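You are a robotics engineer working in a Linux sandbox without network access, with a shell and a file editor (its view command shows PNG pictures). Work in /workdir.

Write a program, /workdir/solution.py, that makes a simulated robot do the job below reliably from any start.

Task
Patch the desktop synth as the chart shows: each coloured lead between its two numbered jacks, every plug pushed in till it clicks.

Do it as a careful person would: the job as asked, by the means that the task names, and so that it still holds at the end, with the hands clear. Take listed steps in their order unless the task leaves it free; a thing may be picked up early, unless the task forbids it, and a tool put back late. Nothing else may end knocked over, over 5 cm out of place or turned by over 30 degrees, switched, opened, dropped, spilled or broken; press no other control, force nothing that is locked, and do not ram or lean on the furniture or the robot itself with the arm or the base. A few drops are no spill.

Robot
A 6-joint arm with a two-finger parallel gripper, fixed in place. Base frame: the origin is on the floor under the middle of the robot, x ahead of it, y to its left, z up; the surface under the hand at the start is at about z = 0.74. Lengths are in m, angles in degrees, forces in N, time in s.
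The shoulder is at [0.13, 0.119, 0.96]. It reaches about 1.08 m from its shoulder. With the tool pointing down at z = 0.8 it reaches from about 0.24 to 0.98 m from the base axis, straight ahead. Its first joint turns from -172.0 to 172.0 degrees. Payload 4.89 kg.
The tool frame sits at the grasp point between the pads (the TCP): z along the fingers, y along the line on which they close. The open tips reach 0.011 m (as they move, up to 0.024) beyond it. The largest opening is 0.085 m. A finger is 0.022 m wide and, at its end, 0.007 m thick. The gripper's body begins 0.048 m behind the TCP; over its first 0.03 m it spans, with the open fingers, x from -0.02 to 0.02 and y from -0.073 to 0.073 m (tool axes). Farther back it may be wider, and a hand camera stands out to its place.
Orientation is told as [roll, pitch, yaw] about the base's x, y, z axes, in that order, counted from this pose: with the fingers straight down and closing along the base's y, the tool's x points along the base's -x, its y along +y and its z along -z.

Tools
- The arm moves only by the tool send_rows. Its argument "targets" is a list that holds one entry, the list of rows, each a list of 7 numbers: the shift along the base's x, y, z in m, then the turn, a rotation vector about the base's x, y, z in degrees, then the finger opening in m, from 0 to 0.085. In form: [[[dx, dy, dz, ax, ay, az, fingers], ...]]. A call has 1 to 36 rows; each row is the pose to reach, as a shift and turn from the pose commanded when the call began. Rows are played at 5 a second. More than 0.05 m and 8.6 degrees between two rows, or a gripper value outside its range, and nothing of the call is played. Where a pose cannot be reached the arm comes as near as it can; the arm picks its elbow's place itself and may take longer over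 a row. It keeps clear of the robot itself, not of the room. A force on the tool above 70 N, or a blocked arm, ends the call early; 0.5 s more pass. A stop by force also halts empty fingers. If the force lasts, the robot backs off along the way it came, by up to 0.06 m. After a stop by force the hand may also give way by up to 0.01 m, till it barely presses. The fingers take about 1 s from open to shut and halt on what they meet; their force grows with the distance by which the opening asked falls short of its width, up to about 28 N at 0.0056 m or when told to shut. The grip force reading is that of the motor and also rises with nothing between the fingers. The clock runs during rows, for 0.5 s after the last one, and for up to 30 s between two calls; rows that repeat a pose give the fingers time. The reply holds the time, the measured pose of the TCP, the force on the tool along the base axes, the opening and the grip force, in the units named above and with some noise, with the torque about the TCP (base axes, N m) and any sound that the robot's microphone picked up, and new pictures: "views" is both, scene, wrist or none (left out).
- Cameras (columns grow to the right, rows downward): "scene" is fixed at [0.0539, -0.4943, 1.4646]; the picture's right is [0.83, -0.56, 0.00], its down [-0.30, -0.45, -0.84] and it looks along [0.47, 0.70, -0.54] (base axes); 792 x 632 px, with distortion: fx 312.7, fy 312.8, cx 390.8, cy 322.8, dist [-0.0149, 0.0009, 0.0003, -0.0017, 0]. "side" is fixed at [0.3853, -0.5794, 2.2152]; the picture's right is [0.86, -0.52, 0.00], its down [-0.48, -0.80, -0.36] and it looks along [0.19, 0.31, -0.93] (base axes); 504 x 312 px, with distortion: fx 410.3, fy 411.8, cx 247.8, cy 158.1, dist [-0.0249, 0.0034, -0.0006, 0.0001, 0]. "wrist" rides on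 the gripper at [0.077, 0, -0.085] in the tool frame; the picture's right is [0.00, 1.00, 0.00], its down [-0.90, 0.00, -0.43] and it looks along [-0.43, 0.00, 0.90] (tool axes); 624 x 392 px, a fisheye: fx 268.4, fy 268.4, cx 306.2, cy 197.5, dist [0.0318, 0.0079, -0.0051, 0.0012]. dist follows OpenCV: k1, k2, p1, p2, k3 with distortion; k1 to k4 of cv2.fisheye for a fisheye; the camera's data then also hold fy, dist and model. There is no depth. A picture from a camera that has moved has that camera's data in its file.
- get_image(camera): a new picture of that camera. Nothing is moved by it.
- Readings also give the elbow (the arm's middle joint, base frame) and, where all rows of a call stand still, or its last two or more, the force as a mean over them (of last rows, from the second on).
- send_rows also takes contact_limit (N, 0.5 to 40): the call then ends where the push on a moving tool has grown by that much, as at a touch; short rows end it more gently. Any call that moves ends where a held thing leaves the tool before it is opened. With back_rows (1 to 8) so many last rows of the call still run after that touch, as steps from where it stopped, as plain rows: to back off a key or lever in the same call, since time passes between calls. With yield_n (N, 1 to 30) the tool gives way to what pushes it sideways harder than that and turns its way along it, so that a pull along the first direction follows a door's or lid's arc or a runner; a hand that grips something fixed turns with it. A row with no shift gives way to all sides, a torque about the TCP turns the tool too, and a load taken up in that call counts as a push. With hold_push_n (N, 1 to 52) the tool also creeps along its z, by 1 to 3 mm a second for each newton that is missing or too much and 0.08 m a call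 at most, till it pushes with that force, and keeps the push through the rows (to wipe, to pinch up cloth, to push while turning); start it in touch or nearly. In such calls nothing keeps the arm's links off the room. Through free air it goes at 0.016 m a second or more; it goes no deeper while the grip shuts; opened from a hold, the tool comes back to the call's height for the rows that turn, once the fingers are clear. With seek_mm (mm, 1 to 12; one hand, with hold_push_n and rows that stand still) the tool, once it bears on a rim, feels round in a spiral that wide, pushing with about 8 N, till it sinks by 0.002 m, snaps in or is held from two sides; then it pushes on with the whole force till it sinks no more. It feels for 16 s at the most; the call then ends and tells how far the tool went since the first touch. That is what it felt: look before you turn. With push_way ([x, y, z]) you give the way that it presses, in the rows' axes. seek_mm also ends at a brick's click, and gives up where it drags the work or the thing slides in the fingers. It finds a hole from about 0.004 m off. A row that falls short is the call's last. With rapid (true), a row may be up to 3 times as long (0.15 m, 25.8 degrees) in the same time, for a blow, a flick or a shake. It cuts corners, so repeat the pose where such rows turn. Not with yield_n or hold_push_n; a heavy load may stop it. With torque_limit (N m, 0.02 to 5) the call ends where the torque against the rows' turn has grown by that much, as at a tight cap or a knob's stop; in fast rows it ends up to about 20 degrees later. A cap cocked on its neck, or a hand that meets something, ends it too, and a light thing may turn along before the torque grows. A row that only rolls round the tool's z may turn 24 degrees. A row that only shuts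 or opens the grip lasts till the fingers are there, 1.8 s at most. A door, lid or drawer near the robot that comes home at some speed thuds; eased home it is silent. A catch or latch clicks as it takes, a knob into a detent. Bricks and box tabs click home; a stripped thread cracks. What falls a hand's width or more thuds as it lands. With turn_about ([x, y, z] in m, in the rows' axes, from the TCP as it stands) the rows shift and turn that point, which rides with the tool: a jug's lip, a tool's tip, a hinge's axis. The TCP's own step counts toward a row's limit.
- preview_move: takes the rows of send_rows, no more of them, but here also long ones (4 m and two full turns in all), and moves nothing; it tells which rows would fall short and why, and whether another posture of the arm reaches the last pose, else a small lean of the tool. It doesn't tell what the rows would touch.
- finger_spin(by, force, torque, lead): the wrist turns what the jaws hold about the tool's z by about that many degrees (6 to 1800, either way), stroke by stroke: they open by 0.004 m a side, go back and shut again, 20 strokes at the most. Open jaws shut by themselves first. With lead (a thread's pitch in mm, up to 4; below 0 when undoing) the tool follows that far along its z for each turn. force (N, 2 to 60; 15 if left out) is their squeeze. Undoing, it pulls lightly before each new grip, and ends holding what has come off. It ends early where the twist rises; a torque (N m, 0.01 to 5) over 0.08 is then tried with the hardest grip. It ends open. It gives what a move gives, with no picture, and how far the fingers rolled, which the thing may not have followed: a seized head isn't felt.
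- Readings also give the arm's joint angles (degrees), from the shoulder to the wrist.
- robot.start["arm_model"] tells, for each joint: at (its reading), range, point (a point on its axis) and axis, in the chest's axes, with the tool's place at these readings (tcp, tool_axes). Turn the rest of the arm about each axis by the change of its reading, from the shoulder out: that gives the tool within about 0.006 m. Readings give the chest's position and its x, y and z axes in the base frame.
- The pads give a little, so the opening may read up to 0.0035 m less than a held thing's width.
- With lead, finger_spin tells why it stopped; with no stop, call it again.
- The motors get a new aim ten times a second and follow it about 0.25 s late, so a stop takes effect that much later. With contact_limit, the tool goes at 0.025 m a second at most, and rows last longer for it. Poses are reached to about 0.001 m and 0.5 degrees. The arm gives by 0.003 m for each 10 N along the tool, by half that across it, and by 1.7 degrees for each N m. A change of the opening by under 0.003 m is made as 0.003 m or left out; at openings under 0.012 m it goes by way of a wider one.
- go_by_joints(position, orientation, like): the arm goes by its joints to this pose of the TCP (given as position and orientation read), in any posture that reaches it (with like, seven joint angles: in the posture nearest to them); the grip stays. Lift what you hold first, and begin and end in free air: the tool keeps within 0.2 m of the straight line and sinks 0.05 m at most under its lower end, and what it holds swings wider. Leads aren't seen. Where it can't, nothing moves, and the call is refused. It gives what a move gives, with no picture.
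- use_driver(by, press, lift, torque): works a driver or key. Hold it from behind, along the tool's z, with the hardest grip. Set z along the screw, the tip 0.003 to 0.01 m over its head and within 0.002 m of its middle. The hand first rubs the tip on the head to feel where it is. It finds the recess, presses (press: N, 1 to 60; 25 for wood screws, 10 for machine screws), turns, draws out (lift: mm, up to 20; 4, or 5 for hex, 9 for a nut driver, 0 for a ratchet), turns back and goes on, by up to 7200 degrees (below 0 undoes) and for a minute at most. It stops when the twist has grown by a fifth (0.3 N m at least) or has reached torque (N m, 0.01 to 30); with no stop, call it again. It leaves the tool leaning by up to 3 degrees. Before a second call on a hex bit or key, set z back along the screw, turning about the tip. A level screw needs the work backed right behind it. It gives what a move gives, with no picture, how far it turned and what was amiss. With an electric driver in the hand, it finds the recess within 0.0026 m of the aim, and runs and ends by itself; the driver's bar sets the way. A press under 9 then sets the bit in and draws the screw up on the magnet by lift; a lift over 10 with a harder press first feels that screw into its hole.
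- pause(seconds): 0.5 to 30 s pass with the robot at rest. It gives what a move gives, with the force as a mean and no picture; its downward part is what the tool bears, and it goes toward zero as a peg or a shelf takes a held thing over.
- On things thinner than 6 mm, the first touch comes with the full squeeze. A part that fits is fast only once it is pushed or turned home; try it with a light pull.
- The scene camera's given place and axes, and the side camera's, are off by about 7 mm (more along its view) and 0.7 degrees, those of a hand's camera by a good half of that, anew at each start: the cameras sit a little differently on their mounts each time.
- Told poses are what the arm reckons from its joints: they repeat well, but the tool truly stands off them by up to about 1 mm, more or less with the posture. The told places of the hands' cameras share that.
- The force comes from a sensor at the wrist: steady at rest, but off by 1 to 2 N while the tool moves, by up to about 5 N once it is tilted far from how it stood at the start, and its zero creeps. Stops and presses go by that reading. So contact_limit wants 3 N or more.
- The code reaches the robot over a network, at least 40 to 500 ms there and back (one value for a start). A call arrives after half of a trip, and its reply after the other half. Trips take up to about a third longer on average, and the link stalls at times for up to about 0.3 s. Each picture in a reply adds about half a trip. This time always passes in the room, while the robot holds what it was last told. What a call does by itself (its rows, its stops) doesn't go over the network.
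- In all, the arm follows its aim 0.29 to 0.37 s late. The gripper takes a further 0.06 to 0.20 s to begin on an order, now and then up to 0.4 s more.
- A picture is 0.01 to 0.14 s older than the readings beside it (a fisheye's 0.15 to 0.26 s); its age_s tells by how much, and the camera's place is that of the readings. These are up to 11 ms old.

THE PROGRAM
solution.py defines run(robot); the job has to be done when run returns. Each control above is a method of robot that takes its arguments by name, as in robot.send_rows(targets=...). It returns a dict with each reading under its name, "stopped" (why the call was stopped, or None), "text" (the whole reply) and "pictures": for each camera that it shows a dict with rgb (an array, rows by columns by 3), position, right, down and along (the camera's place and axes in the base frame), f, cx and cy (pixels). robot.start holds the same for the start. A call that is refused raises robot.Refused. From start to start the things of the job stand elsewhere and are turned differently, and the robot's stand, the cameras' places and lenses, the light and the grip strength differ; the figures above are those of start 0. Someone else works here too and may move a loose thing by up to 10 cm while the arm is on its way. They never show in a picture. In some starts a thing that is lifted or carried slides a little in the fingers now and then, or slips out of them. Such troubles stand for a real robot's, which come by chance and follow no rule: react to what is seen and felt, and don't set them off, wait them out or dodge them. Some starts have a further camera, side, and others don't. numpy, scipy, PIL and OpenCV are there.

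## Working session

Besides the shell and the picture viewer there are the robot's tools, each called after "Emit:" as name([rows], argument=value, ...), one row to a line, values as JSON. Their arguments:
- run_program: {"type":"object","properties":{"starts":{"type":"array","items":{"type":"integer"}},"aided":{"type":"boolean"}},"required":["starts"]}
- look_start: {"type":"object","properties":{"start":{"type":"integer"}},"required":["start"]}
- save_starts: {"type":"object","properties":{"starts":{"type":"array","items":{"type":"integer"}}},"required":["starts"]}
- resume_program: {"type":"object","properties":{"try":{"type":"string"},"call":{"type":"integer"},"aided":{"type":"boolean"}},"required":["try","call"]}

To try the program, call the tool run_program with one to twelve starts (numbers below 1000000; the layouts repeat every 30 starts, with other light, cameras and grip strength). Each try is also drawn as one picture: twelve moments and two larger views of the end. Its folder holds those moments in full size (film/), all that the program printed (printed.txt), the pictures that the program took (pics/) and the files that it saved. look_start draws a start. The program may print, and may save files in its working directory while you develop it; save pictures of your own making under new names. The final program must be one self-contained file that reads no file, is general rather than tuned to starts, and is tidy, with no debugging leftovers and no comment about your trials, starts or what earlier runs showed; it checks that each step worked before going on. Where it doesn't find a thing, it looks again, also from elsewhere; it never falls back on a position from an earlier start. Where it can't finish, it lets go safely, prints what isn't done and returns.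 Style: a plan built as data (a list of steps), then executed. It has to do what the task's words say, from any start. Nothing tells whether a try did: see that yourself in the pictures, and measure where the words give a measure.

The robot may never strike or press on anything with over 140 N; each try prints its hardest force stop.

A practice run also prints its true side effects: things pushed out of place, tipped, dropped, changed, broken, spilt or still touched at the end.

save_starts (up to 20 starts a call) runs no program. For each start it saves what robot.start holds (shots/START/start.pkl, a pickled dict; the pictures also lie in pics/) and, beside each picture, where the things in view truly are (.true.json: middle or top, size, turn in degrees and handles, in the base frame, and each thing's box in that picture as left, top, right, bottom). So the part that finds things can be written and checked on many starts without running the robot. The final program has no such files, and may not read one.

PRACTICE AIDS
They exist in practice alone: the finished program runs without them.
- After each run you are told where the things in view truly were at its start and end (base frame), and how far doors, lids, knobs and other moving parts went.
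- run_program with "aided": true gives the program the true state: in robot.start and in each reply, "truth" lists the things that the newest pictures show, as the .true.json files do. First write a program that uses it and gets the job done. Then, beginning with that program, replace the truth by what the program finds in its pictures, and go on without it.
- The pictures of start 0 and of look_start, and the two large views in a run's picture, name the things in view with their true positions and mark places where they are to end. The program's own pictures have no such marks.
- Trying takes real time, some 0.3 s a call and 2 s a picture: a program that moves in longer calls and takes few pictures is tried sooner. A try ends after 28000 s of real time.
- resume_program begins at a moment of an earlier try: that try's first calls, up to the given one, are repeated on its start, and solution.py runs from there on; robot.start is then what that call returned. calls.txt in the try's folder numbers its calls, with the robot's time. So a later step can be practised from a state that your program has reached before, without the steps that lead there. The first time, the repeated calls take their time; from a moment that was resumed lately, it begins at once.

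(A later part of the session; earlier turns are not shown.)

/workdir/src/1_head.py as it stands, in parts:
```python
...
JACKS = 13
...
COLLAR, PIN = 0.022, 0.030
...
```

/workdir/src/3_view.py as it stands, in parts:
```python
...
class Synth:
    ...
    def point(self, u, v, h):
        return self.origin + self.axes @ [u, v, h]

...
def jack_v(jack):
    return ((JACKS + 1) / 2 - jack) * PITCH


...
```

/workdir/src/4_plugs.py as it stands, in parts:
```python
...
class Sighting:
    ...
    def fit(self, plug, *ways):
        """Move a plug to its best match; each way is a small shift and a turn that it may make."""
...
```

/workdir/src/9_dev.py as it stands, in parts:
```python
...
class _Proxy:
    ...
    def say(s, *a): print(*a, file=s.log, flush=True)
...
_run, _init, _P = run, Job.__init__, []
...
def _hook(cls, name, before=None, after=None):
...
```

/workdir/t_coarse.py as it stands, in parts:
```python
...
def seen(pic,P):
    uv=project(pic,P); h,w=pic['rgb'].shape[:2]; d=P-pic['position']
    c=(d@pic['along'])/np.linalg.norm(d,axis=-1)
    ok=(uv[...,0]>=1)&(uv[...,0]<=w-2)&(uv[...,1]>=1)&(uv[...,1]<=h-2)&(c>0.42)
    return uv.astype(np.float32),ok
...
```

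```bash
cd /workdir && cat src/3_view.py src/4_plugs.py
```

```text
# ---------------------------------------------------------------- pictures

class View:
    """A picture with its camera model; `fix` is a shift and turn that mend the camera's mount."""

    def __init__(self, picture, fix=np.zeros(6)):
        self.rgb = picture["rgb"]
        self.fisheye = picture.get("model") == "fisheye"
        self.dist = np.asarray(picture["dist"], float)
        self.focal = np.array([picture["f"], picture["fy"]])
        self.middle = np.array([picture["cx"], picture["cy"]])
        self.told_place = np.asarray(picture["position"], float)
        told = np.stack([picture["right"], picture["down"], picture["along"]], 1)
        self.told_axes = Rotation.from_matrix(told).as_matrix()
        self.mend(fix)

    def mend(self, fix):
        self.place = self.told_place + self.told_axes @ fix[:3]
        self.axes = self.told_axes @ Rotation.from_rotvec(fix[3:]).as_matrix()
        return self

    def project(self, points):
        local, k = (np.asarray(points, float) - self.place) @ self.axes, self.dist
        radius = np.hypot(local[..., 0], local[..., 1]) + 1e-12
        angle = np.arctan2(radius, local[..., 2])
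        if self.fisheye:
            q = angle * angle
            bent = angle * (1 + q * (k[0] + q * (k[1] + q * (k[2] + q * k[3]))))
        else:
            slope = np.tan(np.minimum(angle, 1.2))
            q = slope * slope
            bent = slope * (1 + q * (k[0] + q * (k[1] + q * k[4])))
        return local[..., :2] * (bent / radius)[..., None] * self.focal + self.middle

    def onto(self, pixels, point, normal):
        """Where the rays of the wrist camera's pixels meet a plane."""
        flat, k = (np.asarray(pixels, float) - self.middle) / self.focal, self.dist
        angle = radius = np.hypot(flat[..., 0], flat[..., 1]) + 1e-12
        for _ in range(6):
            q = angle * angle
            angle = radius / (1 + q * (k[0] + q * (k[1] + q * (k[2] + q * k[3]))))
        rays = np.concatenate([flat * (np.sin(angle) / radius)[..., None],
                               np.cos(angle)[..., None]], -1) @ self.axes.T
        return self.place + rays * ((point - self.place) @ normal / (rays @ normal))[..., None]

    def sample(self, points, image=None, how=cv2.INTER_LINEAR):
        pixels = self.project(points).astype(np.float32)
        return cv2.remap(self.rgb if image is None else image, pixels[..., 0], pixels[..., 1], how)

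    def clear(self):
        """The part of the picture that neither the lens's rim nor the hand hides."""
        row, column = np.indices(self.rgb.shape[:2]) - self.middle[::-1, None, None]
        hidden = (row > 20) | (np.hypot(row, column) > 1.14 * self.focal[0])
        return np.uint8(~(hidden & self.fisheye))


def grid(origin, across, down, across_range, down_range, size):
    a, b = np.meshgrid(np.arange(*across_range, size), np.arange(*down_range, size))
    return origin + a[..., None] * across + b[..., None] * down


def peaks(score, least, apart):
    """The local maxima of a map, to a fraction of a cell."""
    tops = (score >= cv2.dilate(score, np.ones((apart, apart), np.uint8))) & (score > least)
    y, x = np.nonzero(tops[1:-1, 1:-1])
    y, x = y + 1, x + 1

    def offset(before, after):
        return 0.5 * (before - after) / np.minimum(before - 2 * score[y, x] + after, -1e-9)

    return np.stack([x + offset(score[y, x - 1], score[y, x + 1]),
                     y + offset(score[y - 1, x], score[y + 1, x])], 1)


def ring_score(image, size, rings, blur):
    """How well the surroundings of each cell correlate with a pattern of rings."""
    outer = rings[-1][0]
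    line = np.arange(-int(outer / size), int(outer / size) + 1) * size
    radius = np.hypot(*np.meshgrid(line, line))
    pattern = np.full(radius.shape, rings[-1][1], np.float32)
    for edge, value in rings[::-1]:
        pattern += (value - pattern) * np.clip((edge - radius) / size + 0.5, 0, 1)
    pattern = cv2.GaussianBlur(pattern, (0, 0), blur / size)
    weight = (radius <= outer).astype(np.float32) / (radius <= outer).sum()
    pattern -= (pattern * weight).sum()
    mean, square = cv2.filter2D(image, -1, weight), cv2.filter2D(image * image, -1, weight)
    spread = (np.maximum(square - mean * mean, 0) + 4) * (pattern * pattern * weight).sum()
    return cv2.filter2D(image, -1, pattern * weight) / np.sqrt(spread)


def find_row(points, along, pitch, slack):
    """How well, from 0 to 1, some of the points make an even row of JACKS, and that row's ends."""
    best, ends = 0, None
    share = np.linspace(0, 1, JACKS)[:, None]
    for first in points:
        length = np.linalg.norm(points - first, axis=1)
        fits = np.abs(length / (JACKS - 1) / pitch - 1) < slack
        for last in points[fits & ((points - first) @ along > 0.96 * length)]:
            row = first + share * (last - first)
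            miss = np.linalg.norm(row[:, None] - points, axis=2).min(1) / pitch
            score = np.clip(1 - (miss / 0.15) ** 2, 0, 1).mean()
            if score > best:
                best, ends = score, (first, last)
    return best, ends


# ---------------------------------------------------------------- the synth

class Synth:
    """The synth's frame in the robot's."""

    def __init__(self, origin, yaw):
        self.origin, self.yaw, self.axes = np.array(origin, float), yaw, turn("z", yaw)
        self.inward, self.left = self.axes[:, 0], self.axes[:, 1]

    def point(self, u, v, h):
        return self.origin + self.axes @ [u, v, h]

    def local(self, points):
        return (points - self.origin) @ self.axes

    def pose(self, u, v, h, heading=0.0, tilt=TILT, roll=0.0):
        return np.r_[self.point(u, v, h), self.yaw + heading, tilt, roll]

    def jacks(self):
        return self.origin + jack_v(np.arange(1, JACKS + 1))[:, None] * self.left

    def ground(self, points):
        """The height of what lies under each point."""
        u, v, _ = np.moveaxis(self.local(points), -1, 0)
        over = [(us[0] < u) & (u < us[1]) & (vs[0] < v) & (v < vs[1])
                for us, vs in ((SYNTH_U, SYNTH_V), (BOARD_U, BOARD_V))]
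        return self.origin[2] + np.select(over, [TOP_H, BOARD_H], BENCH_H)

    def shows(self, point, eye):
        """Whether a point can be seen past the synth."""
        ray = np.linspace(point, eye, 40)
        return bool(np.all(ray[:, 2] > self.ground(ray)))


def jack_v(jack):
    return ((JACKS + 1) / 2 - jack) * PITCH


def guess_synth(views):
    """The likeliest place of the synth and its score: the top is a long dark strip on the bench."""
    size, reach = 0.008, 1.2
    top = grid((BENCH_Z - BENCH_H + TOP_H) * UP, direction(0), direction(90),
               (-reach, reach), (-reach, reach), size)
    layers = []
    for view in views:
        red = np.log(cv2.GaussianBlur(view.rgb[..., 0].astype(np.float32), (0, 0), 1.0) + 12)
        rays = top - view.place
        seen = view.sample(top, view.clear(), cv2.INTER_NEAREST) * (
            rays @ view.axes[:, 2] > 0.42 * np.linalg.norm(rays, axis=-1))
        red = view.sample(top, red)
        layers.append(np.dstack([red * seen, red * red * seen, seen]).astype(np.float32))

    def patch(layer, wide, long, du, dv):
        total, square, share = np.roll(layer[wide, long], (-dv, -du), (0, 1)).transpose(2, 0, 1)
        mean = total / np.maximum(share, 1e-3)
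        return mean, np.sqrt(np.maximum(square / np.maximum(share, 1e-3) - mean ** 2, 0)), share

    us, vs, guesses = np.arange(0.2, 1.0, size), np.arange(-0.85, 0.85, size), []
    for yaw in range(-180, 180, 3):
        axes = turn("z", yaw)[:2, :2]
        warp = np.c_[axes, (axes @ [us[0], vs[0]] + reach) / size]
        votes = 0
        for layer in layers:
            turned = cv2.warpAffine(layer, warp, (len(us), len(vs)),
                                    flags=cv2.INTER_LINEAR | cv2.WARP_INVERSE_MAP)
            boxes = {box: cv2.blur(turned, box) for box in ((9, 11), (3, 11), (9, 3))}
            score = 0
            for dv in (-22, -11, 0, 11, 22):
                dark, spread, share = patch(boxes, 9, 11, 0, dv)
                behind, _, behind_share = patch(boxes, 3, 11, 8, dv)
                before, _, before_share = patch(boxes, 3, 11, -9, dv)
                contrast = np.minimum(behind, before + 0.3) - dark - spread * (dv != 0) - 0.2
                score += share * np.minimum(behind_share, before_share) * contrast.clip(-0.4, 0.8)
                if abs(dv) == 22:
                    beyond, _, beyond_share = patch(boxes, 9, 3, 0, 32 * np.sign(dv))
                    score += share * beyond_share * (beyond - dark - spread - 0.2).clip(-0.4, 0.6)
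            votes += np.maximum(score, 0)
        votes[np.abs(vs) > 0.55] = votes[:, :12] = votes[:, -12:] = 0
        row, column = np.unravel_index(np.argmax(votes), votes.shape)
        origin = np.r_[axes @ [us[column] - 0.043, vs[row]], BENCH_Z - BENCH_H]
        guesses.append((Synth(origin, yaw), votes[row, column]))
    return max(guesses, key=lambda guess: guess[1])


def jack_marks(view, origin, left, reach, least):
    """The pixels at which things like jacks show on the panel's plane."""
    size = 0.0007
    half = (JACKS * PITCH / 2 + reach, 0.015 + reach)
    points = grid(origin, left, UP, (-half[0], half[0]), (-half[1], half[1]), size)
    image = view.sample(points, view.rgb[..., :2].astype(np.float32).mean(2), cv2.INTER_CUBIC)
    spots = peaks(ring_score(image, size, JACK_RINGS, 0.0008), least, 15) * size
    return view.project(points[0, 0] + spots[:, :1] * left + spots[:, 1:] * UP)


def spot_synth(view, guess):
    """The synth's place from its row of jacks in one picture, or None."""
    marks = [jack_marks(view, guess.point(u, 0, 0), guess.left, 0.07, 0.5)
             for u in np.linspace(-0.036, 0.036, 5)]
    points = view.onto(np.concatenate(marks), guess.origin, UP)
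    score, ends = find_row(points, -guess.left, PITCH, 0.2)
    if score < 0.72:
        return None
    first, last = ends
    scale = PITCH * (JACKS - 1) / np.linalg.norm(first - last)
    origin = view.place + scale * ((first + last) / 2 - view.place)
    return Synth(origin, wrap(bearing(first - last) - 90, guess.yaw))


def match_jacks(view, synth, reach):
    """The numbers of the jacks that show within reach of their places, and their pixels."""
    marks = jack_marks(view, synth.origin, synth.left, reach, 0.6)
    if not len(marks):
        return np.zeros(0, int), marks
    points = view.onto(marks, synth.origin, synth.inward)
    miss = np.linalg.norm(synth.jacks()[:, None] - points, axis=2)
    found = miss.min(1) < reach
    return np.nonzero(found)[0] + 1, marks[miss.argmin(1)[found]]


def calibrate(views, synth, height=None):
    """The wrist camera's mount and the synth's place that fit the jacks in all views, or None.

    `height` is that of the jacks, where it has been felt.
    """
    state = np.r_[np.zeros(6), synth.origin, np.radians(synth.yaw), np.zeros(3 * len(views))]

    def errors(state):
        jacks = Synth(state[6:9], np.degrees(state[9])).jacks()
        pixels = [(view.mend(state[:6]).project(jacks[which - 1] + play) - marks).ravel() / 0.2
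                  for view, (which, marks), play in zip(views, seen, state[10:].reshape(-1, 3))]
        felt = [] if height is None else [(state[8] - height) / 0.0002]
        return np.r_[(*pixels, felt, state[:3] / 0.004, state[3:6] / 0.007, state[10:] / 0.0002)]

    for reach in (0.014, 0.004):
        seen = [match_jacks(view.mend(state[:6]), synth, reach) for view in views]
        fit = least_squares(errors, state, loss="soft_l1", f_scale=2, x_scale=0.001)
        state = fit.x
        synth = Synth(state[6:9], np.degrees(state[9]))
    if min(len(which) for which, _ in seen) < 3 or np.median(np.abs(fit.fun)) > 1.5:
        return None
    return state[:6], synth


# ---------------------------------------------------------------- the plugs

@dataclass
class Plug:
    place: np.ndarray  # the spot on its axis where it is to be held
    yaw: float  # the way its pin points
    match: float = 0.0

    @property
    def axis(self):
        return direction(self.yaw)


def log_colours(rgb):
    """Each pixel's red and blue against its green, and its brightness, as logarithms."""
    logs = np.log(cv2.GaussianBlur(rgb.astype(np.float32), (0, 0), 0.7) + 6)
    return np.dstack([logs[..., 0] - logs[..., 1], logs[..., 2] - logs[..., 1], logs.mean(2)])


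def tint(view, colour):
    """How much each pixel has of a lead's colour, from 0 for the bench's wood to about 1."""
    logs, clear = log_colours(view.rgb), view.clear()
    lit, wood = logs[(logs[..., 2] > 3.5) & (clear > 0)], np.array([*WOOD, 0.0])
    for share in (0.5, 0.35, 0.25):
        apart = np.hypot(*((lit - wood)[:, :2] * [1.5, 1]).T)
        wood = np.median(lit[apart <= np.quantile(apart, share)], axis=0)
    logs, hue = logs - wood, np.array(HUES[colour])
    along = logs[..., :2] @ hue / (hue @ hue)
    across = logs[..., :2] @ [-hue[1], hue[0]] / np.linalg.norm(hue)
    leeway = 0.12 + 0.3 * np.linalg.norm(hue) * along.clip(0, 2)
    pure = np.exp(-(across / leeway) ** 4) * ((logs[..., 2] + 2.0) / 0.5).clip(0, 1)
    if colour == "white":
        pure *= (3 - along).clip(0, 1) * ((logs[..., 2] + 0.7) / 0.4).clip(0, 1)
    return np.float32(along.clip(0, 1.1) * pure * clear)


class Sighting:
    """One colour in one picture, to be compared with a plug's outline up to a place along it."""

    CELL = 0.001

    def __init__(self, view, colour, front=0.066):
        self.view, self.tint = view, tint(view, colour)
        self.parts = [(METAL_PROFILE, 0.8 * (colour == "white")), (BODY_PROFILE, 1.0)]
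        self.along = np.arange(-0.030, front, self.CELL)[:, None]
        self.across = np.arange(-14, 15) * self.CELL

    def outline(self, plug):
        """What the tint round a plug should look like from the camera."""
        offset = plug.place - self.view.place
        distance = np.linalg.norm(np.cross(offset, plug.axis))
        pattern = np.zeros((len(self.along), len(self.across)), np.float32)
        for profile, share in self.parts:
            places, radii = np.transpose(profile)
            discs = np.arange(places[0], places[-1] + 1e-6, self.CELL / 2)
            slant = np.maximum(np.abs(discs + offset @ plug.axis) / distance, 0.06)
            half = np.interp(discs, places, radii) ** 2 - ((self.along - discs) / slant) ** 2
            half = np.sqrt(half.max(1, keepdims=True).clip(0))
            inside = ((half - np.abs(self.across)) / self.CELL + 0.5).clip(0, 1) * (half > 0)
            pattern += (share - pattern) * inside
        pixel = np.linalg.norm(offset) / self.view.focal[0]
        pattern = cv2.GaussianBlur(pattern, (0, 0), 1.1 * pixel / self.CELL)
        return (pattern - pattern.mean()) / pattern.std()

    def match(self, plug, outline):
        """How well the picture shows that outline at a plug, up to 1."""
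        side = np.cross(plug.axis, plug.place - self.view.place)
        side /= np.linalg.norm(side)
        seen = self.view.sample(
            plug.place + self.along[..., None] * plug.axis + self.across[:, None] * side, self.tint)
        return (seen * outline).mean() / np.sqrt(seen.var() + 0.003)

    def fit(self, plug, *ways):
        """Move a plug to its best match; each way is a small shift and a turn that it may make."""
        def moved(steps):
            change = steps @ np.array(ways)
            return Plug(plug.place + change[:3], plug.yaw + change[3])

        outline, simplex = self.outline(plug), np.eye(len(ways) + 1)[:, 1:]
        best = minimize(lambda steps: -self.match(moved(steps), outline), simplex[0],
                        method="Nelder-Mead", options={"initial_simplex": simplex, "xatol": 0.04})
        return replace(moved(best.x), match=-best.fun)

    def cable(self, plug):
        """How plainly a cable runs on from a plug's back, from 0 to 1."""
        fan = direction(plug.yaw + 180 + np.arange(-50, 51.0), np.zeros(101)).T
        arcs = plug.place - 0.014 * plug.axis + np.arange(0.02, 0.055, 0.005)[:, None, None] * fan
        return min(np.median(self.view.sample(arcs, self.tint).max(1)) / 0.6, 1)

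    def loose_plugs(self, synth):
        """The plugs that seem to lie on the bench, the board or the synth."""
        size = 0.002
        floor = grid(synth.origin, synth.inward, synth.left, BENCH_U, BENCH_V, size)
        floor[..., 2] = synth.ground(floor) + RADIUS
        near = np.linalg.norm(floor - self.view.place, axis=-1) < 0.45
        image = self.view.sample(floor, self.tint) * near
        narrow, wide = (cv2.GaussianBlur(image, (0, 0), blur / size) for blur in (0.005, 0.012))
        column, row = peaks(narrow - wide, 0.08, 9).round().astype(int).T
        order = np.argsort((wide - narrow)[row, column])
        barrels = [spot for spot in floor[row, column][order] if synth.shows(spot, self.view.place)]
        plugs = []
        for barrel in barrels[:12]:
            tries = [Plug(barrel - 0.007 * direction(yaw), yaw) for yaw in range(0, 360, 12)]
            best = np.argmax([self.match(plug, self.outline(plug)) for plug in tries])
            fits = [self.fit(tries[k], [0.002, 0, 0, 0], [0, 0.002, 0, 0], [0, 0, 0, 4])
                    for k in (best, best - len(tries) // 2)]
            fits = [replace(plug, match=plug.match - 0.1 + 0.1 * self.cable(plug)) for plug in fits]
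            plugs.append(max(fits, key=lambda plug: plug.match))
        return sorted(plugs, key=lambda plug: -plug.match)

    def seated_plug(self, synth, jack):
        """How far the plug in a jack stands out from its seat, or None if none shows there."""
        seat = synth.point(-COLLAR, jack_v(jack), 0)
        tries = [Plug(seat - gap * synth.inward, synth.yaw) for gap in np.arange(0, 0.025, 0.003)]
        best = max(tries, key=lambda plug: self.match(plug, self.outline(plug)))
        plug = self.fit(best, [*(0.001 * synth.inward), 0], [*(0.0005 * synth.left), 0])
        gap, aside, _ = (seat - plug.place) @ synth.axes
        self.seen = gap, aside, plug.match
        return gap if plug.match > 0.7 and abs(aside) < 0.0035 and gap < 0.026 else None
```

```bash
cd /workdir && cat src/5_chart.py src/9_dev.py
```

```text
# ---------------------------------------------------------------- the chart

def name_dot(logs):
    """The lead that a dot stands for, from its log colours against the strip's; None if black."""
    colour = min(HUES, key=lambda name: np.linalg.norm(logs[:2] + HUES["white"] - HUES[name]))
    return None if colour == "white" and logs[2] < -0.3 else colour


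def read_dots(view, synth):
    """Each lead's two jacks by the chart's row of coloured dots; empty if it can't be read."""
    size, rows = 0.001, []
    for yaw in synth.yaw + np.arange(-24, 25, 3):
        sheet = view.sample(grid(synth.point(*CHART_ROW), direction(yaw - 90), direction(yaw, 75),
                                 (-0.3, 0.3), (-0.1, 0.1), size))
        dots = peaks(np.max([ring_score(np.float32(layer), size, rings, size)
                             for layer in cv2.split(sheet) for rings in CHART_DOTS], axis=0), 0.55, 11)
        rows.append((*find_row(dots, np.array([1, 0]), CHART_PITCH / size, 0.35), sheet))
    score, ends, sheet = max(rows, key=lambda row: row[0])
    if score < 0.85:
        return {}
    column, row = np.linspace(*ends, 2 * JACKS - 1).round().astype(int).T
    logs = cv2.blur(log_colours(sheet), (3, 3))[row, column]
    names = [name_dot(dot) for dot in logs[::2] - np.median(logs[1::2], axis=0)]
    if any(names.count(colour) != 2 for colour in HUES):
        return {}
    return {colour: [jack for jack, name in enumerate(names, 1) if name == colour]
            for colour in sorted(HUES, key=names.index)}




# ================================================================ development harness
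import pickle, traceback, sys, time as _time
class _Proxy:
    def __init__(s, robot):
        s._r = robot; s.start = robot.start; s.Refused = robot.Refused; s.n = 0; s.log = open('log.txt', 'w'); s.job = None; s.colour = None; s.t = 0
        s.note(robot.start)
    def note(s, r):
        by = {}
        for t in r.get('truth') or []:
            by.setdefault(t['name'], {})[tuple(t['centre'])] = t
        s.now = {k: list(v.values()) for k, v in by.items()}
    def say(s, *a): print(*a, file=s.log, flush=True)
    def __getattr__(s, name):
        f = getattr(s._r, name)
        def call(**kw):
            r = f(**kw); s.n += 1
            fr = sys._getframe(1); names = []
            while fr and fr.f_code.co_name not in ('run', 'patch'):
                if fr.f_code.co_name not in ('move', 'carry', '_w', 'look'): names.append(fr.f_code.co_name)
                fr = fr.f_back
            tag = '.'.join(names[::-1])
            s.note(r); j = s.job; sy = j.synth if j else None
            if 'position' in r:
                s.t = r['t']
                ro = Rotation.from_euler('xyz', r['orientation'], degrees=True); p = r['position'] + HOLD_DEPTH * ro.apply(-UP); e = ro.as_euler('ZXY', degrees=True)[[0, 2, 1]]
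                q = sy.local(p) if sy else p
                held = ''
                for k, ts in s.now.items():
                    for t in ts:
                        if 'plug' in k and np.linalg.norm(t['centre'] - p) < 0.03 and r['width'] < 0.03:
                            rise = t['tilt'] - 90; yaw = t['yaw'] + 90
                            if abs(wrap(yaw - e[0])) > 90: yaw, rise = yaw + 180, -rise
                            hp = np.array(t['centre']) - (COLLAR - 0.003) * direction(yaw, rise)
                            held = f" {k.split()[0]} off {((hp - p) @ turn('z', e[0]) * 1000).round(1)} yaw {wrap(yaw - e[0]):.0f} rise {rise}"
                opts = ','.join(k[:4] for k in kw if k not in ('targets', 'views'))
                s.say(s.n, f"t={r['t']}", tag, opts, (q * 1000).round(1), f"{wrap(e[0] - (sy.yaw if sy else 0)):.1f} {-e[1]:.1f} {e[2]:.1f}", 'F', np.round(np.array(r.get('mean force', r['wrist_force'])) @ (sy.axes if sy else np.eye(3)), 1), *(('T', (np.array(r['wrist_torque']) @ sy.axes).round(2)) if sy and ('insert' in tag or 'push' in tag or 'exp' in tag) else ()), 'w', r['width'],
                      ('STOP ' + r['stopped'][8:60]) if r['stopped'] else '', 'SHORT' if 'out of reach' in r['text'] else '', ('HEARD ' + str(r['heard'])) if r.get('heard') else '', held, 'PIC' if r.get('pictures') else '')
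            if r.get('pictures'):
                pickle.dump(dict(r, tag=tag, fix=j.fix, synth=(sy.origin, sy.yaw) if sy else None, seated=dict(j.seated), colour=s.colour), open(f'{s.n:03d}.pkl', 'wb'))
            return r
        return call

_run, _init, _P = run, Job.__init__, []
def _new_init(self, robot):
    _init(self, robot); robot.job = self
Job.__init__ = _new_init
def _hook(cls, name, before=None, after=None):
    f = getattr(cls, name)
    def _w(self, *a, **k):
        if before: before(self, *a)
        try: r = f(self, *a, **k)
        except Setback as e:
            if before: _P[0].say('!! SETBACK', e)
            raise
        if after: after(self, r, *a)
        return r
    setattr(cls, name, _w)
def _step(name):
    def b(self, *a):
        if a: _P[0].colour = a[0]
        _P[0].say('=====', name, *a)
    return b
for _n in ('pick', 'lay_out', 'insert', 'confirm', 'unplug', 'let_go', 'take_stock'): _hook(Job, _n, _step(_n))
def _loc(sy, p): return f"{(sy.local(p.place) * 1000).round().astype(int)} {wrap(p.yaw - sy.yaw):.0f} m{p.match:.2f}"
def _true(colour):
    sy = _P[0].job.synth
    return [((sy.local(np.array(t['centre'])) * 1000).round().astype(int).tolist(), round(wrap(t['yaw'] + 90 - sy.yaw)), t['tilt'] - 90) for t in _P[0].now.get(colour + ' synth plug', [])]
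_hook(Sighting, 'loose_plugs', after=lambda self, r, sy: _P[0].say('   seen', [_loc(sy, p) for p in r if p.match > 0.6][:5], 'TRUE', _true(_P[0].colour)))
_hook(Sighting, 'seated_plug', after=lambda self, r, sy, jack: _P[0].say('   gap', jack, round(self.seen[0] * 1000, 1), round(self.seen[2], 2), 'aside', round(self.seen[1] * 1000, 1), r is not None, 'TRUE', [t for t in _true(_P[0].colour) if abs(t[0][1] - jack_v(jack) * 1000) < 10]))
_hook(Job, 'look_closer', after=lambda self, r, *a: _P[0].say('   take', _loc(self.synth, r), self.grasp_for(r)[0][4:]))
_hook(Job, 'miss', after=lambda self, r, seat: _P[0].say('   hole', (r @ self.synth.axes * 1000).round(1), 'above', round(self.hold.above * 1000, 1)))
_hook(Job, 'read_chart', after=lambda self, r: _P[0].say('   chart', self.chart, 'synth', self.synth.origin.round(4), round(self.synth.yaw, 2), 'fix', self.fix.round(4)))
_hook(Job, 'track_synth', after=lambda self, r: _P[0].say('   synth', self.synth.origin.round(4), round(self.synth.yaw, 2)))
def run(robot):
    np.set_printoptions(suppress=True, linewidth=200)
    p = _Proxy(robot); _P.append(p)
    try:
        _run(p)
    except Exception:
        p.say(traceback.format_exc()); print(traceback.format_exc()[-300:])
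    p.say('END', len(p.job.clicked), 't', p.t, 'cpu', round(_time.process_time()))
```

```bash
cd /workdir && cat src/6_job.py
```

```text
# ---------------------------------------------------------------- the steps

PANEL_VIEWS = [(-0.060, 0.0, 0.14, 0, 15, 0), (-0.065, -0.12, 0.07, 22, 18, 15),
               (-0.042, 0.0, 0.05, 0, 10, 0), (-0.056, 0.12, 0.07, -22, 12, -15)]
CHART_VIEWS = [(0.20, 0.28, 0.20, 0, 54), (0.20, 0.20, 0.24, 0, 48), (0.14, 0.34, 0.26, 0, 50)]
LOOKOUTS = [(0.21, 0.36), (0.21, -0.32), (0.21, 0.0), (0.06, 0.38), (0.03, 0.0), (0.06, -0.35),
            (-0.11, 0.33), (-0.11, 0.0), (-0.11, -0.30)]
HOVERS = [(0, 0, 0.08), (0.02, 0.05, 0.18), (-0.02, -0.05, 0.18)]
GRASPS = sorted(product((10, 13, 16, 20, 25), (0, 4, -4, 8, -8)),
                key=lambda lean: 0.7 * lean[0] + 1.2 * abs(lean[1]))  # tilt, roll
FRONT_H, TRAVEL_H, HANG_H = 0.06, 0.125, 0.36
LANDING_U, SWEEP = -0.075, 0.24  # the free plug lands this far before and beside the jack
PROBES = (0.0, -0.004, -0.008, 0.004)  # heights at which to feel for a hole
JAM_FORCE = 19


@dataclass
class Hold:
    """How the hand sits on the plug that it holds."""
    tilt: float = TILT
    above: float = 0.0

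    @property
    def ahead(self):
        """A hand that leans far back holds with the pads' heels, so it grips farther forward."""
        return 0.0004 * (self.tilt - TILT)


class Job:
    """What is known of the bench, and the steps that can be taken there."""

    def __init__(self, robot):
        self.arm = Arm(robot)
        self.first_views = [View(picture) for picture in robot.start["pictures"].values()]
        self.fix = np.zeros(6)
        self.synth = None
        self.chart = {}
        self.hold = Hold()
        self.seated = {}  # jack: colour
        self.clicked = set()
        self.astray = set()  # leads whose free plug can't be picked up
        self.expected = {}  # colour: where on the bench its free plug should lie
        self.lookout = LOOKOUTS[0]
        self.picks = []
        self.layings = Counter()

    # Moving about

    def look(self, *way, **options):
        self.arm.move(*way, rest=2, views="wrist", **options)
        return View(self.arm.reply["pictures"]["wrist"], self.fix)

    def over(self, goal):
        """The way to a pose that passes over the synth and the leads."""
        ends = (self.arm.aim, goal)
        change = np.abs(goal - self.arm.aim)
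        if max(change[:2]) < 0.015 and change[3] < 20:
            return [goal]
        level = BENCH_Z - BENCH_H + TRAVEL_H
        if self.synth:
            in_front = all(self.synth.local(end[:3])[0] < -0.06 for end in ends)
            level = self.synth.origin[2] + (FRONT_H if in_front else TRAVEL_H)
        return [np.r_[end[:2], level, end[3:]] for end in ends if end[2] < level - 0.005] + [goal]

    def carry(self, *way, **options):
        arrived = self.arm.move(*way, **options)
        if not self.arm.holds_plug:
            raise Setback("the plug has left the fingers")
        return arrived

    def clearance(self, pose):
        """How far the hand keeps from all that stands higher than its fingertips."""
        points = self.synth.local(pose[:3] + HAND @ hand_axes(pose).T)
        plugs = [((-0.04, 0), (jack_v(jack) - RADIUS, jack_v(jack) + RADIUS), RADIUS)
                 for jack in self.seated]
        room = [np.linalg.norm(points - points.clip((us[0], vs[0], -1), (us[1], vs[1], h)), axis=1)
                for us, vs, h in OBSTACLES + plugs if h > self.synth.local(pose[:3])[2]]
        return np.min(room)

    def touch_down(self, pose):
        """Lower the fingertips to what lies under a pose, and tell the height of that."""
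        arm = self.arm
        arm.move(*self.over(shifted(pose, 0.05 * UP)))
        if arm.move(shifted(pose, 0.007 * UP), step=0.012, contact_limit=8):
            arm.move(shifted(pose, -0.008 * UP), step=0.0015, contact_limit=4)
        touch = arm.pose
        arm.move(np.r_[touch[:2], touch[2] + 0.0005, pose[3:]])
        return touch[2] + min(HAND @ hand_axes(touch)[2])

    def withdraw(self, opening):
        """Open the fingers and draw them up off what they held."""
        self.arm.grip(opening)
        self.arm.move(shifted(self.arm.aim, 0.03 * hand_axes(self.arm.aim)[:, 2]), step=0.015)

    # Getting to know the bench

    def find_synth(self):
        views = list(self.first_views)
        for yaw in (None, -20, -60, -20, 20, 60):
            if yaw is not None:
                high = np.r_[0.5 * direction(yaw)[:2], BENCH_Z + 0.38, yaw, 0, 0]
                views.append(self.look(*self.over(high)))
            guess, score = guess_synth(views)
            if score > 2.5 and self.measure_synth(guess):
                return
        raise Setback("the synth was not found")

    def measure_synth(self, guess):
        """Fix the synth's place and the camera's mount by the jacks, and the height by touch."""
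        views = [self.look(*self.over(guess.pose(*PANEL_VIEWS[0])), opening=0.085)]
        synth = spot_synth(views[0], guess)
        if synth is None:
            return False
        views += [self.look(synth.pose(*pose)) for pose in PANEL_VIEWS[1:]]
        found = calibrate(views, synth)
        if found is None:
            return False
        self.fix, self.synth = found
        self.arm.move(self.synth.pose(-0.09, 0.0, 0.08), opening=OPEN)
        for v in (-0.2, -0.3):
            height = self.touch_down(self.synth.pose(-0.09, v, BENCH_H + RADIUS)) - BENCH_H
            if abs(height - self.synth.origin[2]) < 0.007:
                self.fix, self.synth = calibrate(views, self.synth, height) or found
                break
        return True

    def track_synth(self):
        """Follow a small shift of the synth, by the jacks that are still free."""
        synth = self.synth
        view = self.look(*self.over(synth.pose(*PANEL_VIEWS[0])))
        jacks, marks = match_jacks(view, synth, 0.014)
        free = ~np.isin(jacks, list(self.seated))
        if free.sum() >= 3:
            u, v, _ = synth.local(view.onto(marks[free], synth.origin, UP)).T
            slope, inward, *_ = theilslopes(u, v, method="joint")
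            left = np.median(v - jack_v(jacks[free]))
            if np.hypot(inward, left) + SYNTH_V[1] * abs(slope) > 0.002:
                self.synth = Synth(synth.point(inward, left, 0), synth.yaw - np.degrees(slope))

    def read_chart(self):
        """Read the chart from one place after another, till two readings agree."""
        readings = []
        for pose in 2 * CHART_VIEWS:
            chart = read_dots(self.look(*self.over(self.synth.pose(*pose))), self.synth)
            if chart and chart in readings:
                self.chart = chart
                return
            readings.append(chart)
        raise Setback("the chart could not be read")

    # Picking up a plug

    def grasp_for(self, plug):
        """The best hand pose for picking up a plug and how awkward it is, or None."""
        for rank, (tilt, roll) in enumerate(GRASPS):
            pose = unwound(np.r_[plug.place + Hold(tilt).ahead * plug.axis, plug.yaw, tilt, roll])
            if slack(pose) > 0.009 and self.clearance(pose) > 0.004:
                return pose, rank
        return None

    def plugs_in(self, view, colour):
        """The loose plugs of a colour in a picture that the hand can take."""
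        barrels = [self.synth.point(-0.014, jack_v(jack), 0) for jack in self.seated]

        def in_a_jack(plug):
            ray = plug.place + RADIUS * plug.axis - view.place
            return any(np.linalg.norm(np.cross(barrel - view.place, ray)) < 0.016 * np.linalg.norm(ray)
                       for barrel in barrels)

        return [plug for plug in Sighting(view, colour).loose_plugs(self.synth)
                if plug.match > 0.75 and not in_a_jack(plug) and self.grasp_for(plug)]

    def search(self, colour, side):
        """Look over the bench for a plug; best is the one away from the side for the other."""
        def cost(plug):
            tried = sum(np.linalg.norm(plug.place - place) < 0.01 for place in self.picks)
            return (self.grasp_for(plug)[1] + 20 * tried + 30 * max(0.9 - plug.match, 0)
                    + 50 * side * plug.place @ self.synth.left)

        first = self.expected.pop(colour, self.lookout)
        others = sorted(set(LOOKOUTS) - {first}, key=lambda spot: np.hypot(*np.subtract(spot, first)))
        if first == self.lookout:
            others.sort(key=lambda spot: spot not in LOOKOUTS[:2])
        for u, v in [first] + others:
            pose = self.synth.pose(min(u + 0.04, 0.25), np.clip(v, -0.36, 0.40), TRAVEL_H, 0, 0)
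            plugs = self.plugs_in(self.look(*self.over(pose), opening=OPEN), colour)
            if plugs:
                if (u, v) in LOOKOUTS[:2]:
                    self.lookout = (u, v)
                return min(plugs, key=cost)
        self.astray.add(colour)
        raise Setback(f"no {colour} plug lies where it can be picked up")

    def look_closer(self, colour, plug):
        """See a plug anew from just above it."""
        grasp, _ = self.grasp_for(plug)
        for shift in HOVERS:
            view = self.look(*self.over(shifted(grasp, turn("z", plug.yaw) @ shift)))
            for seen in self.plugs_in(view, colour):
                if np.linalg.norm(seen.place - plug.place) < 0.02:
                    return seen
        self.picks.append(plug.place)
        raise Setback(f"the {colour} plug is no longer where it was")

    def pick(self, colour, side=0):
        plug = self.look_closer(colour, self.search(colour, side))
        self.expected[colour] = tuple(self.synth.local(plug.place)[:2])
        self.picks.append(plug.place)
        if sum(np.linalg.norm(plug.place - place) < 0.02 for place in self.picks) > 2:
            self.astray.add(colour)
        grasp, _ = self.grasp_for(plug)
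        for aside in (0, 0.005, -0.005, 0):  # a finger may come down on the plug's neighbour
            floor = self.touch_down(shifted(grasp, aside * direction(plug.yaw + 90)))
            rise = floor + RADIUS - plug.place[2]
            if rise < 0.0045:
                break
        if rise > 0.012:
            raise Setback(f"something is in the way of the {colour} plug")
        self.arm.grip(SHUT)
        if not self.arm.holds_plug:
            self.withdraw(OPEN)
            raise Setback(f"the fingers missed the {colour} plug")
        self.hold = Hold(grasp[4], self.arm.pose[2] - plug.place[2] - np.clip(rise, -0.002, 0.002))
        self.carry(shifted(self.arm.aim, 0.025 * UP), step=0.015)

    # Bringing a lead to the panel

    def best_way(self, colour, taken):
        """The jack to begin with, and the side of it on which the other plug is to be laid."""
        def merit(way):
            jack, side = way
            v = jack_v(jack) + 0.19 * side
            reach = slack(self.synth.pose(-0.10, v, BENCH_H + RADIUS, 60 * side))
            crowded = any(abs(jack_v(other) - v) < 0.07 for other in taken)
            crossed = (jack == min(self.chart[colour])) == (side > 0)
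            return (min(reach, 0.035) - 0.05 * crowded - 0.008 * crossed + 0.004 * side
                    - (not -0.31 < v < 0.41) - 0.02 * self.layings[colour, jack, side])

        return max(product(self.chart[colour], (-1, 1)), key=merit)

    def lay_out(self, colour, jack, side):
        """Hang the lead from the hand, and lay its free plug on the bench beside a jack."""
        may_be_caught = any(laid == colour for laid, _, _ in self.layings)
        self.layings[colour, jack, side] += 1
        self.astray.discard(colour)
        u, v, _ = self.synth.local(self.arm.aim[:3])
        height, heading, land = HANG_H, -60 * side, jack_v(jack) + side * SWEEP
        if u > BOARD_U[0] and abs(v) < SYNTH_V[1]:
            height += 0.09
        elif u > BOARD_U[0]:
            v = np.sign(v) * np.clip(abs(v), 0.30, 0.43)
        arc = [(LANDING_U, land - side * SWEEP * np.sin(angle), FRONT_H + 0.185 * np.cos(angle),
                heading) for angle in np.radians([25, 45, 65, 90])]
        legs = [([(max(u - 0.12, LANDING_U), v, height, 0)], 0.03, 5),
                ([(LANDING_U, v, height, heading / 2), (LANDING_U, land, HANG_H, heading)], 0.045, 5),
                ([(LANDING_U, land, 0.29, heading)], 0.02, 2),
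                ([(LANDING_U, land - side * 0.02, 0.24, heading)], 0.007, 1),
                (arc, 0.025, 3)]
        guard = {"contact_limit": 10} if may_be_caught else {}
        for way, step, ease in legs:
            poses = [self.synth.pose(*pose, self.hold.tilt) for pose in way]
            if not self.carry(*poses, step=step, ease=ease, **guard):
                raise Setback(f"the {colour} lead is caught")
        self.expected[colour] = (-0.11, jack_v(jack) + 0.19 * side)

    # Plugging in

    def seat_pose(self, jack):
        """The hand's pose with the held plug home in a jack, rolled as far as the reach asks."""
        poses = [self.synth.pose(self.hold.ahead - COLLAR, jack_v(jack), self.hold.above,
                                 0, self.hold.tilt, roll) for roll in range(-24, 25, 3)]
        return max(poses, key=lambda pose: min(slack(self.backed(pose, PIN + 0.016)), 0.01)
                   - 1e-5 * abs(pose[5]))

    def backed(self, pose, length):
        return shifted(pose, -length * self.synth.inward)

    def depth(self, seat):
        """How deep the held plug's pin should be in its jack, going by the hand's place."""
        return PIN - (seat - self.arm.pose)[:3] @ self.synth.inward

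    def insert(self, colour, jack):
        seat = self.seat_pose(jack)
        self.carry(*self.over(shifted(self.backed(seat, PIN + 0.025), 0.04 * UP)), step=0.03)
        self.carry(shifted(self.backed(seat, PIN + 0.016), 0.008 * UP),
                   self.backed(seat, PIN + 0.009), step=0.015, rest=2)
        found, miss = self.find_hole(seat), self.miss(seat)
        if not (found and self.pin_is_held(shifted(seat, miss))):
            self.arm.move(self.backed(self.arm.aim, self.depth(seat) + 0.015), step=0.005)
            raise Setback(f"the {colour} plug does not find jack {jack}")
        self.seated[jack] = colour
        self.synth.origin += 0.7 * (miss @ self.synth.left) * self.synth.left
        self.push_home(jack, shifted(seat, miss))

    def find_hole(self, seat):
        """Feel for a jack's hole with the pin; tell whether that has gone in.

        A plug that has turned in the fingers points too high or too low.  Rubbing its pin over
        the flat panel would turn it further, so the hole's funnel is found by straight probes.
        """
        depths = {}
        for rise in PROBES:
            depths[rise] = self.probe(shifted(seat, rise * UP))
            if depths[rise] > 0.006 or np.ptp(list(depths.values())) > 0.0009:
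                break
        else:
            return False
        deepest = max(depths, key=depths.get)
        if (depths[rise] if deepest == rise else self.probe(shifted(seat, deepest * UP))) < 0.006:
            self.carry(self.backed(np.r_[self.arm.aim[:3], seat[3:]], 0.001))
            self.carry(self.arm.aim, rest=5, hold_push_n=8, seek_mm=4,
                       push_way=list(self.synth.inward))
        if 0.004 < self.depth(seat) < 0.010:  # coming level sets such a plug straight
            self.carry(self.backed(seat, PIN - 0.013), step=0.0015, rest=1, contact_limit=12)
        return self.depth(seat) > 0.006

    def probe(self, seat):
        """Push the pin lightly toward a seat, and tell how deep it gets."""
        if self.depth(seat) > -0.005:
            self.carry(self.backed(self.arm.aim, self.depth(seat) + 0.005),
                       self.backed(seat, PIN + 0.005), step=0.004, rest=2)
        self.carry(self.backed(seat, PIN - 0.013), step=0.0014, rest=1, contact_limit=9)
        return self.depth(seat)

    def miss(self, seat):
        """How far the hole that the pin has found lies beside where it was thought to be."""
        pose, inward = self.arm.pose, self.synth.inward
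        axis = hand_axes(pose) @ hand_axes(seat).T @ inward
        miss = pose[:3] + (COLLAR + PIN - self.depth(seat)) * axis - seat[:3]
        return miss - (miss @ inward) * inward

    def pin_is_held(self, seat):
        """Whether the pin resists being moved from side to side, as it does in a hole."""
        here, left, resistance = self.backed(seat, PIN - self.depth(seat)), self.synth.left, 0
        for side in (1, -1):
            self.carry(shifted(here, 0.002 * side * left), rest=3, contact_limit=15)
            resistance -= side * left @ self.arm.reply["wrist_force"]
        self.carry(here)
        return resistance > 3

    def push_home(self, jack, seat):
        """Push the held plug till it clicks or jams, and let go of it."""
        arm, clicks, inward = self.arm, self.arm.clicks, self.synth.inward
        for beyond in (0.004, 0.007, 0.010):
            free = self.carry(self.backed(seat, -beyond), step=0.0022, rest=2, contact_limit=24)
            if arm.clicks > clicks:
                self.clicked.add(jack)
            if jack in self.clicked or not free or -inward @ arm.reply["wrist_force"] > JAM_FORCE:
                break
        arm.move(self.backed(arm.aim, (arm.aim - arm.pose)[:3] @ inward))
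        self.withdraw(AJAR)

    def inspect(self, colour, jack):
        """See whether a jack has its plug; tell how far that stands out from its seat, or None.

        A plug that has not clicked must show in two views, since it might lie under the jack.
        """
        front = 0.008 if colour == "white" else 0.028  # white does not show against the panel
        gaps = []
        for aside in (0, 0.06, -0.06):
            above = self.synth.pose(0.017, jack_v(jack) + aside, TRAVEL_H, 0, 0)
            sighting = Sighting(self.look(*self.over(above)), colour, front)
            gap = sighting.seated_plug(self.synth, jack)
            gaps += [] if gap is None else [gap]
            if len(gaps) + (jack in self.clicked) > 1:
                self.seated[jack] = colour
                return gaps[0]
        self.forget(jack)
        return None

    def regrip(self, colour, jack, gap):
        """Take hold of a plug that sticks in its jack, and tell the hand's pose with it home."""
        self.hold = Hold()
        seat = self.seat_pose(jack)
        pose = self.backed(seat, max(gap, 0) + 0.001)
        self.arm.move(*self.over(shifted(pose, 0.04 * hand_axes(pose)[:, 2])), opening=AJAR, rest=2)
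        if self.arm.move(pose, step=0.012, rest=1, contact_limit=8):
            self.arm.grip(SHUT)
        if not self.arm.holds_plug:
            self.withdraw(AJAR)
            raise Setback(f"the {colour} plug in jack {jack} could not be gripped")
        return self.backed(seat, 0.001)

    def confirm(self, colour, jack):
        """See that a plug is home; if it isn't, or hasn't clicked, take it anew and push again."""
        for retries in (3, 2, 1, 0):
            if retries < 2:
                self.track_synth()
            gap = self.inspect(colour, jack)
            if gap is None:
                raise Setback(f"the {colour} plug is not in jack {jack}")
            if jack in self.clicked and gap < 0.005:
                return
            self.clicked.discard(jack)
            if retries:
                seat = self.regrip(colour, jack, gap)
                self.carry(self.backed(seat, max(gap, 0.012)), step=0.003)
                self.push_home(jack, seat)
        self.unplug(colour, jack)
        raise Setback(f"the {colour} plug does not click in jack {jack}")

    def forget(self, jack):
        self.clicked.discard(jack)
        if jack in self.seated:
            self.expected[self.seated.pop(jack)] = (-0.11, jack_v(jack))

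    def unplug(self, colour, jack):
        seat = self.regrip(colour, jack, self.inspect(colour, jack) or 0)
        self.clicked.discard(jack)
        if not self.carry(self.backed(seat, PIN + 0.02), step=0.003, contact_limit=30):
            self.withdraw(AJAR)
            raise Setback(f"the {colour} plug does not come out of jack {jack}")
        self.forget(jack)
        self.carry(shifted(self.arm.aim, 0.025 * UP), step=0.015)

    # After a setback, and at the end

    def let_go(self, colour):
        """Lay what the hand still holds on a free spot before the panel, and open the fingers."""
        u, v, h = self.synth.local(self.arm.pose[:3])
        in_a_jack = any(np.linalg.norm([u + 0.04, v - jack_v(jack), h]) < 0.03 for jack in self.seated)
        if self.arm.holds_something and not in_a_jack:
            def merit(pose):
                there = self.synth.local(pose[:3])[1]
                free = min([abs(there - jack_v(jack)) for jack in self.seated] + [0.06])
                return min(slack(pose), 0.03) + free - 0.05 * abs(there - v)

            spot = max((self.synth.pose(-0.11, there, BENCH_H + RADIUS, heading, self.hold.tilt)
                        for there in np.clip(v + np.linspace(-0.12, 0.12, 9), -0.36, 0.40)
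                        for heading in (0, -50, 50)), key=merit)
            self.touch_down(leant(spot))
            u, v, _ = self.synth.local(spot[:3])
        if self.arm.opening == SHUT:
            self.expected[colour] = (u - 0.03, v)
            self.withdraw(AJAR)

    def take_stock(self, colour):
        """See where the synth stands now, and which of a lead's plugs are in their jacks."""
        self.track_synth()
        for jack in self.chart[colour]:
            self.inspect(colour, jack)

    def stand_clear(self):
        self.arm.move(*self.over(self.synth.pose(-0.05, 0, 0.3)), opening=OPEN)


# ---------------------------------------------------------------- the plan

SETBACKS = 10  # for each lead, before it is left as it is


def lead_steps(job, colour, taken):
    """The steps that bring a lead from where it is now into its two jacks."""
    jacks = job.chart[colour]
    filled = [jack for jack in jacks if jack in job.seated]
    steps = [(Job.confirm, colour, jack) for jack in filled if jack not in job.clicked]
    if not filled or len(filled) == 1 and colour in job.astray:
        first, side = job.best_way(colour, taken - set(jacks))
        steps = [(Job.unplug, colour, filled[0]) if filled else (Job.pick, colour, side),
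                 (Job.lay_out, colour, first, side),
                 (Job.insert, colour, first),
                 (Job.confirm, colour, first)]
        filled = [first]
    for jack in set(jacks) - set(filled):
        steps += [(Job.pick, colour), (Job.insert, colour, jack), (Job.confirm, colour, jack)]
    return steps


def make_plan(job, colours):
    """The steps that are left: these leads in the chart's order, then a check of every plug."""
    plan, taken = [], set(job.seated)
    for colour in colours:
        plan += lead_steps(job, colour, taken)
        taken |= set(job.chart[colour])
    return plan + [(Job.confirm, colour, jack) for colour in colours for jack in job.chart[colour]]


def patch(job):
    """Carry out the plan, and make it anew after each setback."""
    setbacks = Counter()
    plan = make_plan(job, list(job.chart))
    while plan:
        action, colour, *details = plan.pop(0)
        try:
            action(job, colour, *details)
        except (Setback, job.arm.robot.Refused) as trouble:
            print(f"Setback: {trouble}.")
            setbacks[colour] += 1
            job.let_go(colour)
            job.take_stock(colour)
            plan = make_plan(job, [name for name in job.chart if setbacks[name] < SETBACKS])


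def run(robot):
    job = Job(robot)
    try:
        job.find_synth()
        job.read_chart()
        patch(job)
    except (Setback, robot.Refused) as trouble:
        print(f"Not done: {trouble}.")
    if job.synth:
        job.stand_clear()
    for colour, jacks in job.chart.items():
        for jack in set(jacks) - job.clicked:
            print(f"Not done: the {colour} plug is not home in jack {jack}.")
```

```bash
cd /workdir && python3 - <<'E'
import re
p='src/3_view.py'; s=open(p).read()
old="""    if min(len(which) for which, _ in seen) < 3 or np.median(np.abs(fit.fun)) > 1.5:
        return None
"""
new="""    ends = min(sum(jack in which for which, _ in seen) for jack in (1, JACKS))
    if ends < 2 or min(len(which) for which, _ in seen) < 3 or np.median(np.abs(fit.fun)) > 1.5:
        return None
"""
assert old in s; open(p,'w').write(s.replace(old,new))
p='src/4_plugs.py'; s=open(p).read()
old="        self.seen = gap, aside, plug.match\n"
assert old in s; open(p,'w').write(s.replace(old,''))
p='src/9_dev.py'; s=open(p).read()
old="_hook(Sighting, 'seated_plug', after=lambda self, r, sy, jack: _P[0].say('   gap', jack, round(self.seen[0] * 1000, 1), round(self.seen[2], 2), 'aside', round(self.seen[1] * 1000, 1), r is not None,"
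new="""_hook(Sighting, 'fit', after=lambda self, r, *a: setattr(self, 'last', r))
def _seen(self, sy, jack): return (sy.point(-COLLAR, jack_v(jack), 0) - self.last.place) @ sy.axes * 1000
_hook(Sighting, 'seated_plug', after=lambda self, r, sy, jack: _P[0].say('   gap', jack, round(_seen(self, sy, jack)[0], 1), round(self.last.match, 2), 'aside', round(_seen(self, sy, jack)[1], 1), r is not None,"""
assert old in s; open(p,'w').write(s.replace(old,new))
E
./build.sh; cat fault.py; cat summ.py; cat exp3.py; ls runs
```

```text
1217 solution.py

import zlib
_rng, _left = [], [4]
_getattr = _Proxy.__getattr__
def _faulty(s, name):
    call = _getattr(s, name)
    def _w(**kw):
        j = s.job
        if not _rng: _rng.append(np.random.default_rng(zlib.crc32(s.start['pictures']['wrist']['rgb'].tobytes()) + SEED))
        fr = sys._getframe(1); names = []
        while fr: names.append(fr.f_code.co_name); fr = fr.f_back
        rows = kw['targets'][0]
        if _left[0] and 'carry' in names and not {'find_hole', 'push_home', 'confirm'} & set(names) and _rng[0].random() < RATE * len(rows):
            _left[0] -= 1
            k = _rng[0].integers(len(rows)); row = rows[k][:6]
            s.say('!! FAULT at row', k, 'of', len(rows))
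            part = rows[:k + 1][:34]
            r = call(targets=[part + [part[-1][:6] + [0.03]]], views='none')
            r = call(targets=[[[0] * 6 + [0.03]] * 2 + [[0] * 6 + [0.0]]], views='none')
            r = call(targets=[[[0] * 6 + [0.0]] * 3], views='scene')
            return dict(r, stopped='injected: the held thing left the tool')
        return call(**kw)
    return _w
_Proxy.__getattr__ = _faulty
SEED, RATE = 0, 0.009
import sys,glob,re,numpy as np
for d in sorted(glob.glob(f'/workdir/runs/{sys.argv[1]}_*')):
    L=open(d+'/log.txt').read().split('\n'); step=''; ev=[]; holes=[]; gaps=[]; takes=[]
    for l in L:
        if l.startswith('====='): step=l[6:]
        elif 'SETBACK' in l: ev.append(f'[{step}] {l[11:]}')
        elif 'FAULT' in l: ev.append(f'[{step}] FAULT')
        elif 'Traceback' in l: ev.append('TRACEBACK')
        elif l.startswith('   hole'): holes.append([float(x) for x in re.findall(r'-?\d+\.\d*',l)[:4]])
        elif l.startswith('   gap'): gaps.append([float(x) for x in l.split()[2:4]])
        elif l.startswith('   take'): takes.append(float(re.search(r' m(\S+)',l)[1]))
        elif re.match(r'\d+ t=',l):
            n=l.split()[0]; tag=l.split()[2]
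            if 'seek' in l: ev.append(f'[{step}] seek@{n}')
            elif 'STOP' in l and not tag.endswith('touch_down'): ev.append(f'[{step}] stop {tag}@{n}')
            if 'SHORT' in l: ev.append(f'[{step}] SHORT {tag}@{n}')
            if tag.endswith('regrip.grip'): ev.append(f'[{step}] regrip@{n}')
            m=re.search(r'HEARD (.*?)( \w+ off| PIC|$)',l)
            if m and m[1].strip()!='snap': ev.append(f'[{step}] heard {m[1].strip()}@{n}')
    h=np.array(holes); g=np.array(gaps)
    print(d.split('/')[-1], [l for l in L if l.startswith('END')], 'searches', sum(' pick.search' in l for l in L), 'finds', sum('find_synth' in l for l in L), 'min take', min(takes,default=0))
    if len(h): print('    hole v', h[:,1].min(), h[:,1].max(), 'h', h[:,2].min(), h[:,2].max(), 'above', h[:,3].min(), h[:,3].max(), ' gap', g[:,0].min(), g[:,0].max(), 'match', g[:,1].min())
    if ev: print('    '+'; '.join(ev))
    p=open(d+'/printed.txt').read().strip()
    if 'Not done' in p: print('    PRINTED', p)

def _run(robot):
    job = Job(robot); arm = job.arm
    fix, o, y = [0.00241, -0.00014, -0.00169, -0.00424, 0.00224, -0.00234], [0.42202, -0.3036, 0.79999], -0.21814488712864136
    job.synth = Synth(np.array(o) - [0, 0, 0.0007], y); job.fix = np.array(fix)
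    arm.opening = SHUT; robot.colour = 'blue'
    def fake_push(self, jack, seat):
        robot.say('RESULT resistance', self.resistance, 'depth', PIN - self.short_of(seat))
        self.look(arm.aim, contact_limit=20)
        arm.move(self.backed(seat, PIN + 0.015), step=0.004, rest=2)
    Job.push_home = fake_push
    for tilt in (10, 12, 16, 22, 30, 26, 24, 24, 21, 31):
        job.hold = Hold(10, 0.0001)
        _sp = Job.seat_pose
        job.seat_pose = lambda jack: np.r_[_sp(job, jack)[:4], tilt, 0]
        robot.say('===== tilt', tilt)
        job.look(shifted(job.backed(job.seat_pose(7), PIN + 0.025), 0.04 * UP))
        try: job.insert('blue', 7)
        except Setback: pass
002_start1
004_start0
005_start0
006_start0
007_start1
007_start11
007_start17
007_start9
008_start0
009_start0
010_start0
011_start0
011_start1
011_start11
011_start16
011_start2
011_start3
011_start5
011_start9
012_start43
012_start46
013_start46
014_start46
015_start30
015_start31
015_start32
015_start35
015_start39
015_start41
015_start42
015_start46
015_start49
015_start52
015_start53
015_start58
016_start33
016_start34
016_start36
016_start37
016_start38
016_start40
016_start44
016_start45
017_start64
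017_start66
017_start67
017_start68
017_start70
017_start72
017_start73
017_start74
017_start75
017_start78
017_start80
017_start81
018_start30
018_start49
018_start58
018_start72
018_start80
019_start72
020_start72
```

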